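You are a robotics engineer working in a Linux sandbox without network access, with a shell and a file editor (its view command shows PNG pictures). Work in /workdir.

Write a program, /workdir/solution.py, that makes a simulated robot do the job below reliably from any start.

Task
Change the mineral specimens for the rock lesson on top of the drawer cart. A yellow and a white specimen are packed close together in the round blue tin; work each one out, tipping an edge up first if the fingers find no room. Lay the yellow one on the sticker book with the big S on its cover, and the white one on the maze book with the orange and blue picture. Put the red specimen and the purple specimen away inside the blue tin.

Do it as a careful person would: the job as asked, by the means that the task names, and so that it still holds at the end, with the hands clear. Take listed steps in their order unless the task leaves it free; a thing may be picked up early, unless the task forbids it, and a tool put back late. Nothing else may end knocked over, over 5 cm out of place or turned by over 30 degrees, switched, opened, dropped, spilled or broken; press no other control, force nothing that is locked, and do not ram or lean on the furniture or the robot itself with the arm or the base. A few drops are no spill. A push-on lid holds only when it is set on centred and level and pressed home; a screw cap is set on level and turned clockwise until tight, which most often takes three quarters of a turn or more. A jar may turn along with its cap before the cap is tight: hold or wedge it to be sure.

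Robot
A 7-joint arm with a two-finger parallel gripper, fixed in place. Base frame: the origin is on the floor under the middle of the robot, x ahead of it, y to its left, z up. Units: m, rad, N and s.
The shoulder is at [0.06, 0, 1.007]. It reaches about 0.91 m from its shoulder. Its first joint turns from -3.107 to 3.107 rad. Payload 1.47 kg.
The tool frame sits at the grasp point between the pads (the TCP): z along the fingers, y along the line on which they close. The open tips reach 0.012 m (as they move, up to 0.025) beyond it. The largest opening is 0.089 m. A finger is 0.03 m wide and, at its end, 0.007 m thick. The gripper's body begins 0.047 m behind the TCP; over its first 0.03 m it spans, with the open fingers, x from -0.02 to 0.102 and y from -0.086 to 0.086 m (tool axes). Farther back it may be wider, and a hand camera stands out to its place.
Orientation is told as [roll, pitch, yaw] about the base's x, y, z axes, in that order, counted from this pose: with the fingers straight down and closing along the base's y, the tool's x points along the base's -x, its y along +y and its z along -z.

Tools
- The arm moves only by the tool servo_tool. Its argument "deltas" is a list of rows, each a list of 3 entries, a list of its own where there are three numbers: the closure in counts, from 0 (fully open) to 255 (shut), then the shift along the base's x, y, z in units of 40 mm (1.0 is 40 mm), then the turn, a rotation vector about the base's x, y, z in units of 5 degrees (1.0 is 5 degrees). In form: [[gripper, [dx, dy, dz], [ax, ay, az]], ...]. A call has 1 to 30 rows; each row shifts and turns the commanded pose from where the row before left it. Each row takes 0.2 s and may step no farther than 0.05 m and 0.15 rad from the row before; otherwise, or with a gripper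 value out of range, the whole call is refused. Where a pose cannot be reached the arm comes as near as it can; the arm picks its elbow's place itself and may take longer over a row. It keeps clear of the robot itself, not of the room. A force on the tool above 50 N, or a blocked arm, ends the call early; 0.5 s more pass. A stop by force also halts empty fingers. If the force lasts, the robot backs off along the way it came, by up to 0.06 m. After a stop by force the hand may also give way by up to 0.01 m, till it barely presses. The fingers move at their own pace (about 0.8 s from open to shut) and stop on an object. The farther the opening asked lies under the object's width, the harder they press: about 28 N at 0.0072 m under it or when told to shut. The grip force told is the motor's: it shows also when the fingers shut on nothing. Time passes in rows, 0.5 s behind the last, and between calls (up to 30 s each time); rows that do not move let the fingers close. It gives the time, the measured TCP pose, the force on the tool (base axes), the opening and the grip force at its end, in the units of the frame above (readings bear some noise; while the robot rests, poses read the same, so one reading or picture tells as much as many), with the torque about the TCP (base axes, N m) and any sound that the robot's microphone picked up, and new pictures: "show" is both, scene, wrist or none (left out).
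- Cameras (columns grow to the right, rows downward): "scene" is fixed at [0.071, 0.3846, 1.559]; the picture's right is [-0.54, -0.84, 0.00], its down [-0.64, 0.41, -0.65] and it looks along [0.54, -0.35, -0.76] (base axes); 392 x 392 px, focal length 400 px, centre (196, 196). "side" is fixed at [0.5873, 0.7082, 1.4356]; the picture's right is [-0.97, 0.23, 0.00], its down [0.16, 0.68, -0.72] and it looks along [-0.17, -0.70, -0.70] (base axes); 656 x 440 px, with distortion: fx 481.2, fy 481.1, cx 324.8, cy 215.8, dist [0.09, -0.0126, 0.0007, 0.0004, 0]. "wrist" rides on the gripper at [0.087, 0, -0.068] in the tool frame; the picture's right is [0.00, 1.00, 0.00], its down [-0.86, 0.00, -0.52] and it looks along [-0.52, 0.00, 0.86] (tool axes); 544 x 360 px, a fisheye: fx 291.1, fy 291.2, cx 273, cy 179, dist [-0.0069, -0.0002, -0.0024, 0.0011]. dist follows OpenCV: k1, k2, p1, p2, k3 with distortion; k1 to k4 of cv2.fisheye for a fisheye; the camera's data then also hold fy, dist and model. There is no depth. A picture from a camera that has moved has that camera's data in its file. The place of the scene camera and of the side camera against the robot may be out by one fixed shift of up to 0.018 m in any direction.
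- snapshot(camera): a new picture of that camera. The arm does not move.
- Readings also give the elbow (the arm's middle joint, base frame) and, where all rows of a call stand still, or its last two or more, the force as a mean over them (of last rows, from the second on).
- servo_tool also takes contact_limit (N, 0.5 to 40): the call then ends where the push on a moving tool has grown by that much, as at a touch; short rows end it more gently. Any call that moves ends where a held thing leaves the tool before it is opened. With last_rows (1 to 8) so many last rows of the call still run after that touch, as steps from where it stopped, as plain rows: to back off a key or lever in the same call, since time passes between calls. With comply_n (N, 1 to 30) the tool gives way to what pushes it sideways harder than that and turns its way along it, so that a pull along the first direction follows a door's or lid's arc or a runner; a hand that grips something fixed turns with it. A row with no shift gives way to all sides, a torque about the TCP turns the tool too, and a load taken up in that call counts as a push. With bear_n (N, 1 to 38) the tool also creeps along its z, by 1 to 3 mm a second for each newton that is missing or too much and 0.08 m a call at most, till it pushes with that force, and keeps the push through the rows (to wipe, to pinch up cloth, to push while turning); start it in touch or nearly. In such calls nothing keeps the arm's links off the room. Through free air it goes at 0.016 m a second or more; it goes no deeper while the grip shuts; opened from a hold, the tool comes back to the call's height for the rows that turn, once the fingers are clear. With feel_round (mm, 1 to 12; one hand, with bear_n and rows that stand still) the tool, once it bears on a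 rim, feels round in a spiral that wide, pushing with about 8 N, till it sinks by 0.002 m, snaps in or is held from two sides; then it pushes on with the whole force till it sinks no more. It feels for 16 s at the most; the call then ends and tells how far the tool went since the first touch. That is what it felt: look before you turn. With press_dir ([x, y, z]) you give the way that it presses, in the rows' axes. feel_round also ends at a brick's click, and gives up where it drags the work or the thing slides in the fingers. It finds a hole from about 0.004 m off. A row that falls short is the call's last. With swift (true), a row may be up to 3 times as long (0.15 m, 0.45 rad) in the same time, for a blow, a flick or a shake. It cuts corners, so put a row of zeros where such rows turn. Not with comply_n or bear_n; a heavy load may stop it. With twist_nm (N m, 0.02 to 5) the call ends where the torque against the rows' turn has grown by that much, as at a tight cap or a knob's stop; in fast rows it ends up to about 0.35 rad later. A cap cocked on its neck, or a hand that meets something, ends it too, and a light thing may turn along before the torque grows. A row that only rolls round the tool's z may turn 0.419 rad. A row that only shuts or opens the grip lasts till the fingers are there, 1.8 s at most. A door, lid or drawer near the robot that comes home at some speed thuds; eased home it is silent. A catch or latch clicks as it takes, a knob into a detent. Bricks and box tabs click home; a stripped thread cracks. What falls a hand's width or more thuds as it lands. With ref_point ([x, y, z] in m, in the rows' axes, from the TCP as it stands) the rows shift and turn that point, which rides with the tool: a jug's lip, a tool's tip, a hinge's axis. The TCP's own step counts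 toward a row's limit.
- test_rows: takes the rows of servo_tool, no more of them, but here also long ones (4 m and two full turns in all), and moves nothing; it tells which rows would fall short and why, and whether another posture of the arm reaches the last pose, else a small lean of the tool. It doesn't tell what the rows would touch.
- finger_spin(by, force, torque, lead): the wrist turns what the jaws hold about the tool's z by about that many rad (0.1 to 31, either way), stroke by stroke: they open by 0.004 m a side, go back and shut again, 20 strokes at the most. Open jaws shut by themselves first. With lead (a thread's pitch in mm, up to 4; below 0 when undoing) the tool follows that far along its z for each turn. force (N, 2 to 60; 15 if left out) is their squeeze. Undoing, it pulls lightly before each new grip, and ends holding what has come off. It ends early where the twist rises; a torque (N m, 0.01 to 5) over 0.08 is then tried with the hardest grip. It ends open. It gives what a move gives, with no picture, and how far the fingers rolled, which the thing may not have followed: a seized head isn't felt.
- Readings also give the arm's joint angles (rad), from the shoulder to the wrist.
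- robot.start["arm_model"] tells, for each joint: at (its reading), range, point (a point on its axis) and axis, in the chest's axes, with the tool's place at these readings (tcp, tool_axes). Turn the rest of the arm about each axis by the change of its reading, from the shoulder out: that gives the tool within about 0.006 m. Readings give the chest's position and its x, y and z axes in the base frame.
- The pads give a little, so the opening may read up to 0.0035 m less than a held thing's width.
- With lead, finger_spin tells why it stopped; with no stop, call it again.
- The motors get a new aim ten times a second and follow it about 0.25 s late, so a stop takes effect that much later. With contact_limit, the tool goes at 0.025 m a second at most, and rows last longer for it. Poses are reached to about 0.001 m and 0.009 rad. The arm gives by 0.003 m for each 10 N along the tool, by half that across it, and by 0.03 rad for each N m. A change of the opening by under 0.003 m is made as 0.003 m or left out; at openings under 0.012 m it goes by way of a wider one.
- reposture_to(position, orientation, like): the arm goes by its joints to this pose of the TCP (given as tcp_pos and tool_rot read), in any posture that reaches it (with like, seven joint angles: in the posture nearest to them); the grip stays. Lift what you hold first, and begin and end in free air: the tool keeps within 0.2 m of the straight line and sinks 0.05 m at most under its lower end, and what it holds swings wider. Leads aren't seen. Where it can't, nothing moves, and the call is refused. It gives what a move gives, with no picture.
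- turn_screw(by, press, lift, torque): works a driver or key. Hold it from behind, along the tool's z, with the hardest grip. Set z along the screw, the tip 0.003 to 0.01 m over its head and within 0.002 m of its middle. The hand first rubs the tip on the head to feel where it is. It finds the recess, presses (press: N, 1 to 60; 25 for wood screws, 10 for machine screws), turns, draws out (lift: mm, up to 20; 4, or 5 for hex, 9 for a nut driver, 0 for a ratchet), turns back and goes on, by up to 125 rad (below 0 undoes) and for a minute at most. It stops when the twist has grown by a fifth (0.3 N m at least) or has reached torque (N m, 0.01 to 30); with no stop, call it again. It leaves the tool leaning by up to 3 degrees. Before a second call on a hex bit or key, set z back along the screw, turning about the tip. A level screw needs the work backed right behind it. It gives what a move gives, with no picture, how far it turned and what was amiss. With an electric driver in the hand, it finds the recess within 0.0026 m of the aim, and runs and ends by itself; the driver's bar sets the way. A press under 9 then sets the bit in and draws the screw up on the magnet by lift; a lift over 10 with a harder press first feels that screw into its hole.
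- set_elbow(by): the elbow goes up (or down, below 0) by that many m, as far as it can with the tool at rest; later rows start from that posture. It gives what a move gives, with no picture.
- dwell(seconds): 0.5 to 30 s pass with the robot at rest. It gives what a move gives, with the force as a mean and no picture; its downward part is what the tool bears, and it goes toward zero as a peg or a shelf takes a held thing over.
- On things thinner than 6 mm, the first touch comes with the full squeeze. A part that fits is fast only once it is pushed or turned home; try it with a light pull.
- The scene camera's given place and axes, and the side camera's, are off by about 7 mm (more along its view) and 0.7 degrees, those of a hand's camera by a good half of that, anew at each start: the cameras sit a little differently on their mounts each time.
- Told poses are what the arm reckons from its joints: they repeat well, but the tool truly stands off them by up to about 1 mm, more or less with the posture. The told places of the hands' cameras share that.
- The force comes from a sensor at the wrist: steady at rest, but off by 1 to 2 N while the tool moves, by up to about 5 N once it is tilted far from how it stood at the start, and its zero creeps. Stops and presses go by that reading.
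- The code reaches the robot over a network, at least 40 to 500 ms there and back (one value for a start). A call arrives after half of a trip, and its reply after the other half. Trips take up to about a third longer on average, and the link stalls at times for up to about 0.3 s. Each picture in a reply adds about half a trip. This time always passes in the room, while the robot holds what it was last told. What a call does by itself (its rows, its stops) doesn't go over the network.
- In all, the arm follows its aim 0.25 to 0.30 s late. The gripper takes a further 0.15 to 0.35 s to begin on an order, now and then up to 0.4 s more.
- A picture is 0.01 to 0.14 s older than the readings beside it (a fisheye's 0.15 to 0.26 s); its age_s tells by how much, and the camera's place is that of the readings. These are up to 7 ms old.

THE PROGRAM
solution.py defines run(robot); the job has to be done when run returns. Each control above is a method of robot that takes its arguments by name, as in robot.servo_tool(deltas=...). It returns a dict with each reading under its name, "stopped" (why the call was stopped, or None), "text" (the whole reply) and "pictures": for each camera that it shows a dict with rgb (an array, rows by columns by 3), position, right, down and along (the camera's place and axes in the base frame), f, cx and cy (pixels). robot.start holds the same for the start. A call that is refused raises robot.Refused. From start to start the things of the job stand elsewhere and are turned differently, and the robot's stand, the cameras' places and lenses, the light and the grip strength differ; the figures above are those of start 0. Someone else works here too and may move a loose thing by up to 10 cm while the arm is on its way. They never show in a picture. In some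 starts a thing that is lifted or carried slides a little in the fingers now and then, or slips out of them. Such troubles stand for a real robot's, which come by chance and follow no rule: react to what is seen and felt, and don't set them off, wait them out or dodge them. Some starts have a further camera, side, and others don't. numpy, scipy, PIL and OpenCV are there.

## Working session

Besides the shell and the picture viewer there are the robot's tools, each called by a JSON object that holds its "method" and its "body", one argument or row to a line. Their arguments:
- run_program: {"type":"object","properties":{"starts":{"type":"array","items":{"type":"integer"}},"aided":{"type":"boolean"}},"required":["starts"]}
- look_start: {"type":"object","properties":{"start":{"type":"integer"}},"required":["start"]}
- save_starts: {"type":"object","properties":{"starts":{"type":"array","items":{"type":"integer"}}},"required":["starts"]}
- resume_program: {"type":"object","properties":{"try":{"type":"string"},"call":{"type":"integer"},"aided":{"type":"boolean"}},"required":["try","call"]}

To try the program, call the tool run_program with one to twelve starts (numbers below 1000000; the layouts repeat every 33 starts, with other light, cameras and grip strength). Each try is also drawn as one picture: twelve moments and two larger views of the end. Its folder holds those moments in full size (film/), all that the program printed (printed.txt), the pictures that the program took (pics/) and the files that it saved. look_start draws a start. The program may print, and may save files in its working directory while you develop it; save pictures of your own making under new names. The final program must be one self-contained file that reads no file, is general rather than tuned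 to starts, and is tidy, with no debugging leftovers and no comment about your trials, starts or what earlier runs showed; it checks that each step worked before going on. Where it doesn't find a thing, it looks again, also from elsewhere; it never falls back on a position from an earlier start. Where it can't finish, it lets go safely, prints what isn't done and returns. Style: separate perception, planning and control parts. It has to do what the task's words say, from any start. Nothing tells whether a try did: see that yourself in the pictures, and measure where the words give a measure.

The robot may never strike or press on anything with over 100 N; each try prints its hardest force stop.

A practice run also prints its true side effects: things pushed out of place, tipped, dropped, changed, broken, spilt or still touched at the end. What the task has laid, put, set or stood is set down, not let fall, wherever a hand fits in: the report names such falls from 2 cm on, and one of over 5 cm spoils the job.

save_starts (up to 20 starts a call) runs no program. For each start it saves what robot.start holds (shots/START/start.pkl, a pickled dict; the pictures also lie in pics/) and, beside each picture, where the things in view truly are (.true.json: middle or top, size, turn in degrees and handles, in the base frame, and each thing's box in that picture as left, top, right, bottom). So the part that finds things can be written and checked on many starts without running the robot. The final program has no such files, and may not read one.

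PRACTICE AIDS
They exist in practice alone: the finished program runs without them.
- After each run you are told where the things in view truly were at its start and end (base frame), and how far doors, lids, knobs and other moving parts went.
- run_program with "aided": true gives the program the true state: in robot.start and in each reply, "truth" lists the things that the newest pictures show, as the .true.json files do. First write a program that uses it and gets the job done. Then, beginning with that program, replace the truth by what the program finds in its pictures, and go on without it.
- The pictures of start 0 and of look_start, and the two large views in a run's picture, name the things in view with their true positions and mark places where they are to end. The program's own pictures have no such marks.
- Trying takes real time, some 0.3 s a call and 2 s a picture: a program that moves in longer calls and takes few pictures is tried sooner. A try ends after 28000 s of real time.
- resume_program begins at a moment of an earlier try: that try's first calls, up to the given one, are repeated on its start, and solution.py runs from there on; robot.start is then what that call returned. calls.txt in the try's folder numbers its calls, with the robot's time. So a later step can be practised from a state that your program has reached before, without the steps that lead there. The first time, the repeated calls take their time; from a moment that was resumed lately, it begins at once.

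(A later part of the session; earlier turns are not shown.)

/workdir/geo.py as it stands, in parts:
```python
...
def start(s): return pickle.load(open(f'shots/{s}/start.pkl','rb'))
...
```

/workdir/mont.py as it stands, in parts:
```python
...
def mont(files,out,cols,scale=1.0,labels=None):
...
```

View /workdir/v/o.png

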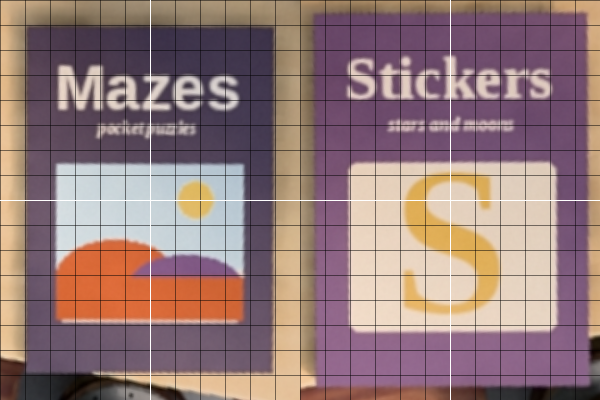

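```bash
cd /workdir && ls && cat geo.py && cat mont.py && cat lib0.py && cat cal_test.py
```

```text
cal_test.py
col.py
col2.py
geo.py
lib0.py
mont.py
pics
runs
short.py
shots
solution.py
start0
summ.py
v
import numpy as np, cv2, pickle, json, glob
class Cam:
    def __init__(s,p):
        s.rgb=np.asarray(p['rgb']); s.pos=np.array(p['position'],float)
        s.R=np.array([p['right'],p['down'],p['along']],float)
        s.f=np.array([p['f'],p.get('fy',p['f'])]); s.c=np.array([p['cx'],p['cy']])
        s.dist=p.get('dist'); s.model=p.get('model')
    def project(s,P):
        q=(np.asarray(P,float)-s.pos)@s.R.T
        if s.model=='fisheye':
            r=np.hypot(q[...,0],q[...,1])+1e-12; t=np.arctan2(r,q[...,2]); k=s.dist
            td=t*(1+k[0]*t**2+k[1]*t**4+k[2]*t**6+k[3]*t**8)
            xy=q[...,:2]*(td/r)[...,None]
        else:
            xy=q[...,:2]/q[...,2:]
            if s.dist is not None:
                k1,k2,p1,p2,k3=s.dist; x,y=xy[...,0],xy[...,1]; r2=x*x+y*y
                g=1+k1*r2+k2*r2**2+k3*r2**3
                xy=np.stack([x*g+2*p1*x*y+p2*(r2+2*x*x),y*g+p1*(r2+2*y*y)+2*p2*x*y],-1)
        return xy*s.f+s.c
    def sample(s,P):
        uv=s.project(P).astype(np.float32)
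        return cv2.remap(s.rgb,uv[...,0],uv[...,1],cv2.INTER_LINEAR)
def start(s): return pickle.load(open(f'shots/{s}/start.pkl','rb'))
def truth(s):
    T={}
    for f in glob.glob(f'shots/{s}/pics/*.true.json'):
        for t in json.load(open(f))['things']: T[t['name']]=t
    return T
import sys,cv2,numpy as np
def mont(files,out,cols,scale=1.0,labels=None):
    ims=[cv2.imread(f) if isinstance(f,str) else f for f in files]
    ims=[cv2.resize(i,None,fx=scale,fy=scale,interpolation=cv2.INTER_CUBIC if scale>1 else cv2.INTER_AREA) for i in ims]
    h=max(i.shape[0] for i in ims);w=max(i.shape[1] for i in ims)
    rows=(len(ims)+cols-1)//cols
    M=np.zeros((rows*h,cols*w,3),np.uint8)
    for k,i in enumerate(ims):
        i=i.copy()
        if labels: 
            cv2.putText(i,str(labels[k]),(4,16),0,0.5,(0,0,0),3);cv2.putText(i,str(labels[k]),(4,16),0,0.5,(0,255,255),1)
        M[k//cols*h:k//cols*h+i.shape[0],k%cols*w:k%cols*w+i.shape[1]]=i
    cv2.imwrite(out,M)
import numpy as np, cv2, pickle, os
from scipy.spatial.transform import Rotation as Rot
LOG=open('dbg.txt','a')
R0=np.diag([-1.,1,-1])
class A:
    def __init__(s,robot):
        s.r=robot; s.last=robot.start; s.g=0; s.log=[]
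    @property
    def p(s): return np.array(s.last['tcp_pos'])
    @property
    def R(s): return Rot.from_euler('xyz',s.last['tool_rot']).as_matrix()@R0
    def go(s,p=None,R=None,g=None,step=.04,tag=None,still=0,**k):
        p=s.p if p is None else np.array(p); R=s.R if R is None else R
        if g is not None: s.g=g
        d=p-s.p; w=Rot.from_matrix(R@s.R.T).as_rotvec()
        n=int(max(1,np.ceil(np.linalg.norm(d)/step),np.ceil(np.linalg.norm(w)/.14)))
        rows=[[s.g,(d/n/.04).tolist(),(np.degrees(w)/n/5).tolist()]]*n+[[s.g,[0,0,0],[0,0,0]]]*still
        while rows:
            s.last=s.r.servo_tool(deltas=rows[:30],**k); rows=rows[30:]
        l=s.last
        print(file=LOG,flush=True,*[tag,'want',np.round(p,4),'got',l['tcp_pos'],l['tool_rot'],'g',s.g,l['gripper_width'],l['finger_force'],l['ft_force'],l['stopped'],l['time_s']])
        s.log.append((tag,l)); return l
    def snap(s,c,tag=None):
        l=s.r.snapshot(camera=c); s.log.append((tag,dict(s.last,**l))); return l
    def save(s): pickle.dump(s.log,open('log.pkl','wb'))
def ori(yaw=0,pitch=0,roll=0):
    return Rot.from_euler('zxy',[yaw,roll,pitch],degrees=True).as_matrix()@R0
from geo import *; from mont import *
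from scipy.spatial.transform import Rotation as Rot
from scipy.optimize import least_squares
import copy,sys
def corr(c,x):
    c=copy.copy(c); c.pos=c.pos+c.R.T@x[:3]; c.R=Rot.from_rotvec(x[3:6]).as_matrix()@c.R; return c
def calib(cams,books,zsig,verbose=True):
    res=.0007; x=np.zeros(7)
    for it in range(2):
        obs=[]
        for b in books:
            cc=np.array(b['centre']); X,Y=np.meshgrid(np.arange(-.12,.12,res)+cc[0],np.arange(-.12,.12,res)+cc[1],indexing='ij')
            P=np.stack([X,Y,X*0+.7955+x[6]],-1)
            cs=[corr(c,x) for c in cams]
            O=[cv2.GaussianBlur(cv2.cvtColor(c.sample(P),cv2.COLOR_RGB2GRAY).astype(np.float32),(0,0),1) for c in cs]
            a=np.radians(b['yaw']);u=(X-cc[0])*np.cos(a)+(Y-cc[1])*np.sin(a);v=-(X-cc[0])*np.sin(a)+(Y-cc[1])*np.cos(a)
            m=((abs(u)<b['size'][0]/2-.008)&(abs(v)<b['size'][1]/2-.008)).astype(np.uint8)
            pts=cv2.goodFeaturesToTrack(O[0],25,.03,10,mask=m,blockSize=9)[:,0].astype(int)
            h=11;S=22 if it==0 else 5
            for j,i in pts:
                t=O[0][i-h:i+h+1,j-h:j+h+1]; tr=[(0,cs[0].R@(P[i,j]-cs[0].pos))]
                for k in range(1,len(cams)):
                    r=cv2.matchTemplate(O[k][i-h-S:i+h+S+1,j-h-S:j+h+S+1],t,cv2.TM_CCOEFF_NORMED)
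                    _,mx,_,(jj,ii)=cv2.minMaxLoc(r)
                    if mx<.85 or not(0<ii<2*S and 0<jj<2*S): continue
                    f=lambda a,b,c:.5*(a-c)/(a-2*b+c)
                    d=np.array([ii-S+f(*r[ii-1:ii+2,jj]),jj-S+f(*r[ii,jj-1:jj+2]),0])*res
                    tr.append((k,cs[k].R@(P[i,j]+d-cs[k].pos)))
                if len(tr)>1: obs.append((tr,b['size'][2]-.0055))
        K=np.array([k for t,_ in obs for k,_ in t]);D=np.array([d for t,_ in obs for _,d in t]);J=np.array([j for j,(t,_) in enumerate(obs) for _ in t]);H=np.array([h for t,h in obs for _ in t])
        def fun(x):
            cs=[corr(c,x) for c in cams]; R=np.array([c.R for c in cs])[K]; p=np.array([c.pos for c in cs])[K]
            d=np.einsum('nji,nj->ni',R,D); Q=(p+d*((.7955+H+x[6]-p[:,2])/d[:,2])[:,None])[:,:2]
            M=np.stack([np.bincount(J,Q[:,i])/np.bincount(J) for i in (0,1)],1)
            return np.r_[((Q-M[J])/.0005).ravel(),x[:3]/.005,x[3:6]/.01,x[6]/zsig]
        r=least_squares(fun,x,loss='soft_l1',x_scale=.001); x=r.x
    if verbose: print(np.bincount(K),'rms mm %.2f'%(np.std(r.fun[:-7])*.5),np.round(x[:3]*1e3,1),np.round(np.degrees(x[3:6]),2),'dz %.1f'%(x[6]*1e3))
    return x
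if __name__=='__main__':
  for d in ['003_start0','003_start5']+[f'004_start{s}' for s in (0,1,2,3,4,11)]:
    L=pickle.load(open(f'runs/{d}/log.pkl','rb')); s=int(d.split('start')[1]); T=truth(s)
    cams=[Cam(l['pictures']['wrist']) for t,l in L if t in('over','cal0','cal1','cal2','cal3')]
    print(d)
    for zs in (.02,.00001): x=calib(cams,[T['sticker book'],T['puzzle book']],zs)
    np.save(f'runs/{d}/cal.npy',x)
```

```bash
cd /workdir && cat solution.py && ls runs && ls runs/008_start33 && cat shots/0/pics/*scene*.true.json | head -c 2500
```

```text
import numpy as np, cv2, pickle, os
from scipy.spatial.transform import Rotation as Rot
LOG=open('dbg.txt','a')
R0=np.diag([-1.,1,-1])
class A:
    def __init__(s,robot):
        s.r=robot; s.last=robot.start; s.g=0; s.log=[]
    @property
    def p(s): return np.array(s.last['tcp_pos'])
    @property
    def R(s): return Rot.from_euler('xyz',s.last['tool_rot']).as_matrix()@R0
    def go(s,p=None,R=None,g=None,step=.04,tag=None,still=0,**k):
        p=s.p if p is None else np.array(p); R=s.R if R is None else R
        if g is not None: s.g=g
        d=p-s.p; w=Rot.from_matrix(R@s.R.T).as_rotvec()
        n=int(max(1,np.ceil(np.linalg.norm(d)/step),np.ceil(np.linalg.norm(w)/.14)))
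        rows=[[s.g,(d/n/.04).tolist(),(np.degrees(w)/n/5).tolist()]]*n+[[s.g,[0,0,0],[0,0,0]]]*still
        while rows:
            s.last=s.r.servo_tool(deltas=rows[:30],**k); rows=rows[30:]
        l=s.last
        print(file=LOG,flush=True,*[tag,'want',np.round(p,4),'got',l['tcp_pos'],l['tool_rot'],'g',s.g,l['gripper_width'],l['finger_force'],l['ft_force'],l['stopped'],l['time_s']])
        s.log.append((tag,l)); return l
    def snap(s,c,tag=None):
        l=s.r.snapshot(camera=c); s.log.append((tag,dict(s.last,**l))); return l
    def save(s): pickle.dump(s.log,open('log.pkl','wb'))
def ori(yaw=0,pitch=0,roll=0):
    return Rot.from_euler('zxy',[yaw,roll,pitch],degrees=True).as_matrix()@R0
BACK={0:(.738,.165),5:(.688,.165),7:(.738,.165)}
G=lambda w: int(round(255*(1-w/.0888)))
def lean(yaw,l): return Rot.from_euler('yz',[-l,yaw],degrees=True).as_matrix()@R0
def run(robot):
    a=A(robot); s=int(os.getcwd().split('start')[-1].split('_')[0]); xb,yc=BACK[s%33]
    T={}
    def upd(): T.update({t['name'].split()[0]:t for t in a.last['truth']})
    upd()
    def top(c,h,yaw,off,tag):
        R=lean(yaw,-17+np.degrees(np.arctan2(off,h))); cam=np.array([c[0],c[1],.8+h])-off*np.array([np.cos(np.radians(yaw)),np.sin(np.radians(yaw)),0])
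        p=cam-R@[.087,0,-.068]; p[0]=min(p[0],xb-.085); a.go(p,R,0,still=2); a.snap('wrist',tag)
    hub=np.array([xb-.245,yc,1.18])
    a.go(hub,ori())
    if a.last['joint angles'][6]>0:
        for y in (120,240,360): a.go(hub,ori(y))
    a.go(hub,ori(),still=2); a.snap('wrist','over')
    top(T['puzzle']['centre'],.25,-10,.05,'cal0'); top(T['puzzle']['centre'],.18,-90,0,'cal1'); top(T['sticker']['centre'],.18,-90,0,'cal2'); top(T['sticker']['centre'],.25,-170,.05,'cal3')
    for n in ['notions','jasper','amethyst']:
        for o in (.025,-.025): top(T[n]['centre'],.18,-90,o,n)
    def on(b,u,v):
        b=T[b];t=np.radians(b['yaw']); return np.array([b['centre'][0]+u*np.cos(t)-v*np.sin(t),b['centre'][1]+u*np.sin(t)+v*np.cos(t),.796+.0253])
    for n,q in [('pyrite',on('puzzle',0,.04)),('quartz',on('sticker',.01,-.035)),('jasper',on('puzzle',0,-.035)),('amethyst',on('sticker',-.02,.045))]:
        upd(); c=np.array(T[n]['centre']); yaw=(T[n]['yaw']+140)%180-140; l=14 if c[0]>xb-.08 else 0
        R=lean(yaw,l); p=np.array([c[0],c[1],T[n]['foot_top_z'][0]+.001+.015*np.sin(np.radians(l))])-R[:,2]*.0243
        a.go(p+[0,0,.06],R,G(.052)); a.go(p,R,step=.01,contact_limit=5); a.go(g=255); a.go(p+[0,0,.052],R)
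        a.go(q+[0,0,.05],R); a.go(q,R,step=.004,contact_limit=3); a.go(g=G(.055)); a.go(q+[0,0,.06],R)
    for n in ['pyrite','quartz','jasper','amethyst']:
        upd()
        for o in (.025,-.025): top(T[n]['centre'],.18,-90,o,n+'_on')
    a.go(hub,ori(),still=2); a.snap('wrist','over2')
    if s==33:
        R=lean(0,35); a.go([xb-.03,.3,.92],R,255); a.go([xb+.03,.3,.92],R,step=.001,contact_limit=1.5)
        print('wall',(a.p+a.R@[-.015,0,.0245])[0],a.last['stopped'],a.last['ft_force']); a.go([xb-.1,.3,.92],R)
        R=lean(0,15); a.go([xb-.05,.3,.83],R,255); a.go([xb+.02,.3,.83],R,step=.001,contact_limit=1.5)
        print('box',a.p,a.last['stopped']); a.go([xb-.1,.3,.83],R)
        a.go([xb-.2,.3,.95],R)
    a.save()
002_start8
003_start0
003_start5
004_start0
004_start1
004_start11
004_start2
004_start3
004_start4
005_start4
006_start0
007_start4
008_start33
008_start38
008_start40
008_start66
cal.npy
calls.txt
dbg.txt
film
film.png
log.pkl
pics
printed.txt
solution.py
{"time_s": 0.0, "things": [{"name": "pyrite specimen", "centre": [0.622, 0.111, 0.805], "size": [0.051, 0.035, 0.023], "yaw": 180.0, "tilt": 0, "foot_top_z": [0.794, 0.816], "box": [162, 192, 176, 208]}, {"name": "sticker book", "centre": [0.473, 0.234, 0.793], "size": [0.11, 0.15, 0.006], "yaw": -100.0, "tilt": 0, "foot_top_z": [0.79, 0.796], "box": [121, 241, 194, 320]}, {"name": "quartz specimen", "centre": [0.674, 0.112, 0.808], "size": [0.054, 0.035, 0.029], "yaw": -180.0, "tilt": 0, "foot_top_z": [0.794, 0.823], "box": [151, 180, 168, 198]}, {"name": "puzzle book", "centre": [0.482, 0.028, 0.792], "size": [0.1, 0.14, 0.005], "yaw": -80.0, "tilt": 0, "foot_top_z": [0.79, 0.795], "box": [196, 202, 270, 263]}, {"name": "jasper specimen", "centre": [0.57, 0.367, 0.801], "size": [0.051, 0.041, 0.021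], "yaw": 32.0, "tilt": 0, "foot_top_z": [0.79, 0.811], "box": [67, 265, 90, 284]}, {"name": "notions tin", "centre": [0.65, 0.11, 0.81], "size": [0.12, 0.117, 0.04], "yaw": 180.0, "tilt": 0, "foot_top_z": [0.79, 0.83], "box": [139, 171, 189, 219]}, {"name": "amethyst specimen", "centre": [0.586, -0.036, 0.803], "size": [0.049, 0.04, 0.027], "yaw": -177.0, "tilt": 0, "foot_top_z": [0.79, 0.817], "box": [219, 182, 238, 196]}, {"name": "pocket paint case", "centre": [0.503, -0.275, 0.814], "size": [0.09, 0.115, 0.028], "yaw": -90.0, "tilt": 0, "foot_top_z": [0.8, 0.828], "box": [296, 145, 352, 189]}, {"name": "copier copy key", "centre": [0.493, -0.468, 0.901], "handles": [[0.493, -0.468, 0.904]], "moves": "slides", "axis": [0.0, 0.0, -1.0], "now": -0.0, "shut_open": [0.0, 0.003], "box": [384, 110, 392, 118]}, {"name": "pencil box", "centre": [0.648, -0.29, 0.829], "size": [0.12, 0.15, 0.058], "yaw": -90.0, "tilt": 0, "foot_top_z": [0.8, 0.858], "box": [257, 101, 326, 158]}, {"name": "copier power key", "centre": [0.588, -0.468, 0.901], "handles": [[0.588, -0.468, 0.904]], "moves": "slides", "axis": [0.0, 0.0, -1.0], "now": -0.0, "shut_open": [0.0, 0.003]}]}
```

```bash
cd /workdir && python -c "
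from geo import *; from mont import *
ims=[cv2.cvtColor(np.asarray(start(s)['pictures']['scene']['rgb']),cv2.COLOR_RGB2BGR) for s in range(0,20)]
mont(ims,'v/scenes.png',5,1.0,list(range(20)))
L=pickle.load(open('runs/008_start33/log.pkl','rb'))
ims=[(t,cv2.cvtColor(np.asarray(l['pictures']['wrist']['rgb']),cv2.COLOR_RGB2BGR)) for t,l in L if t and l.get('pictures')]
mont([i for t,i in ims[:12]],'v/w33.png',3,1.0,[t for t,i in ims])
"
```

```text
(no output)
```

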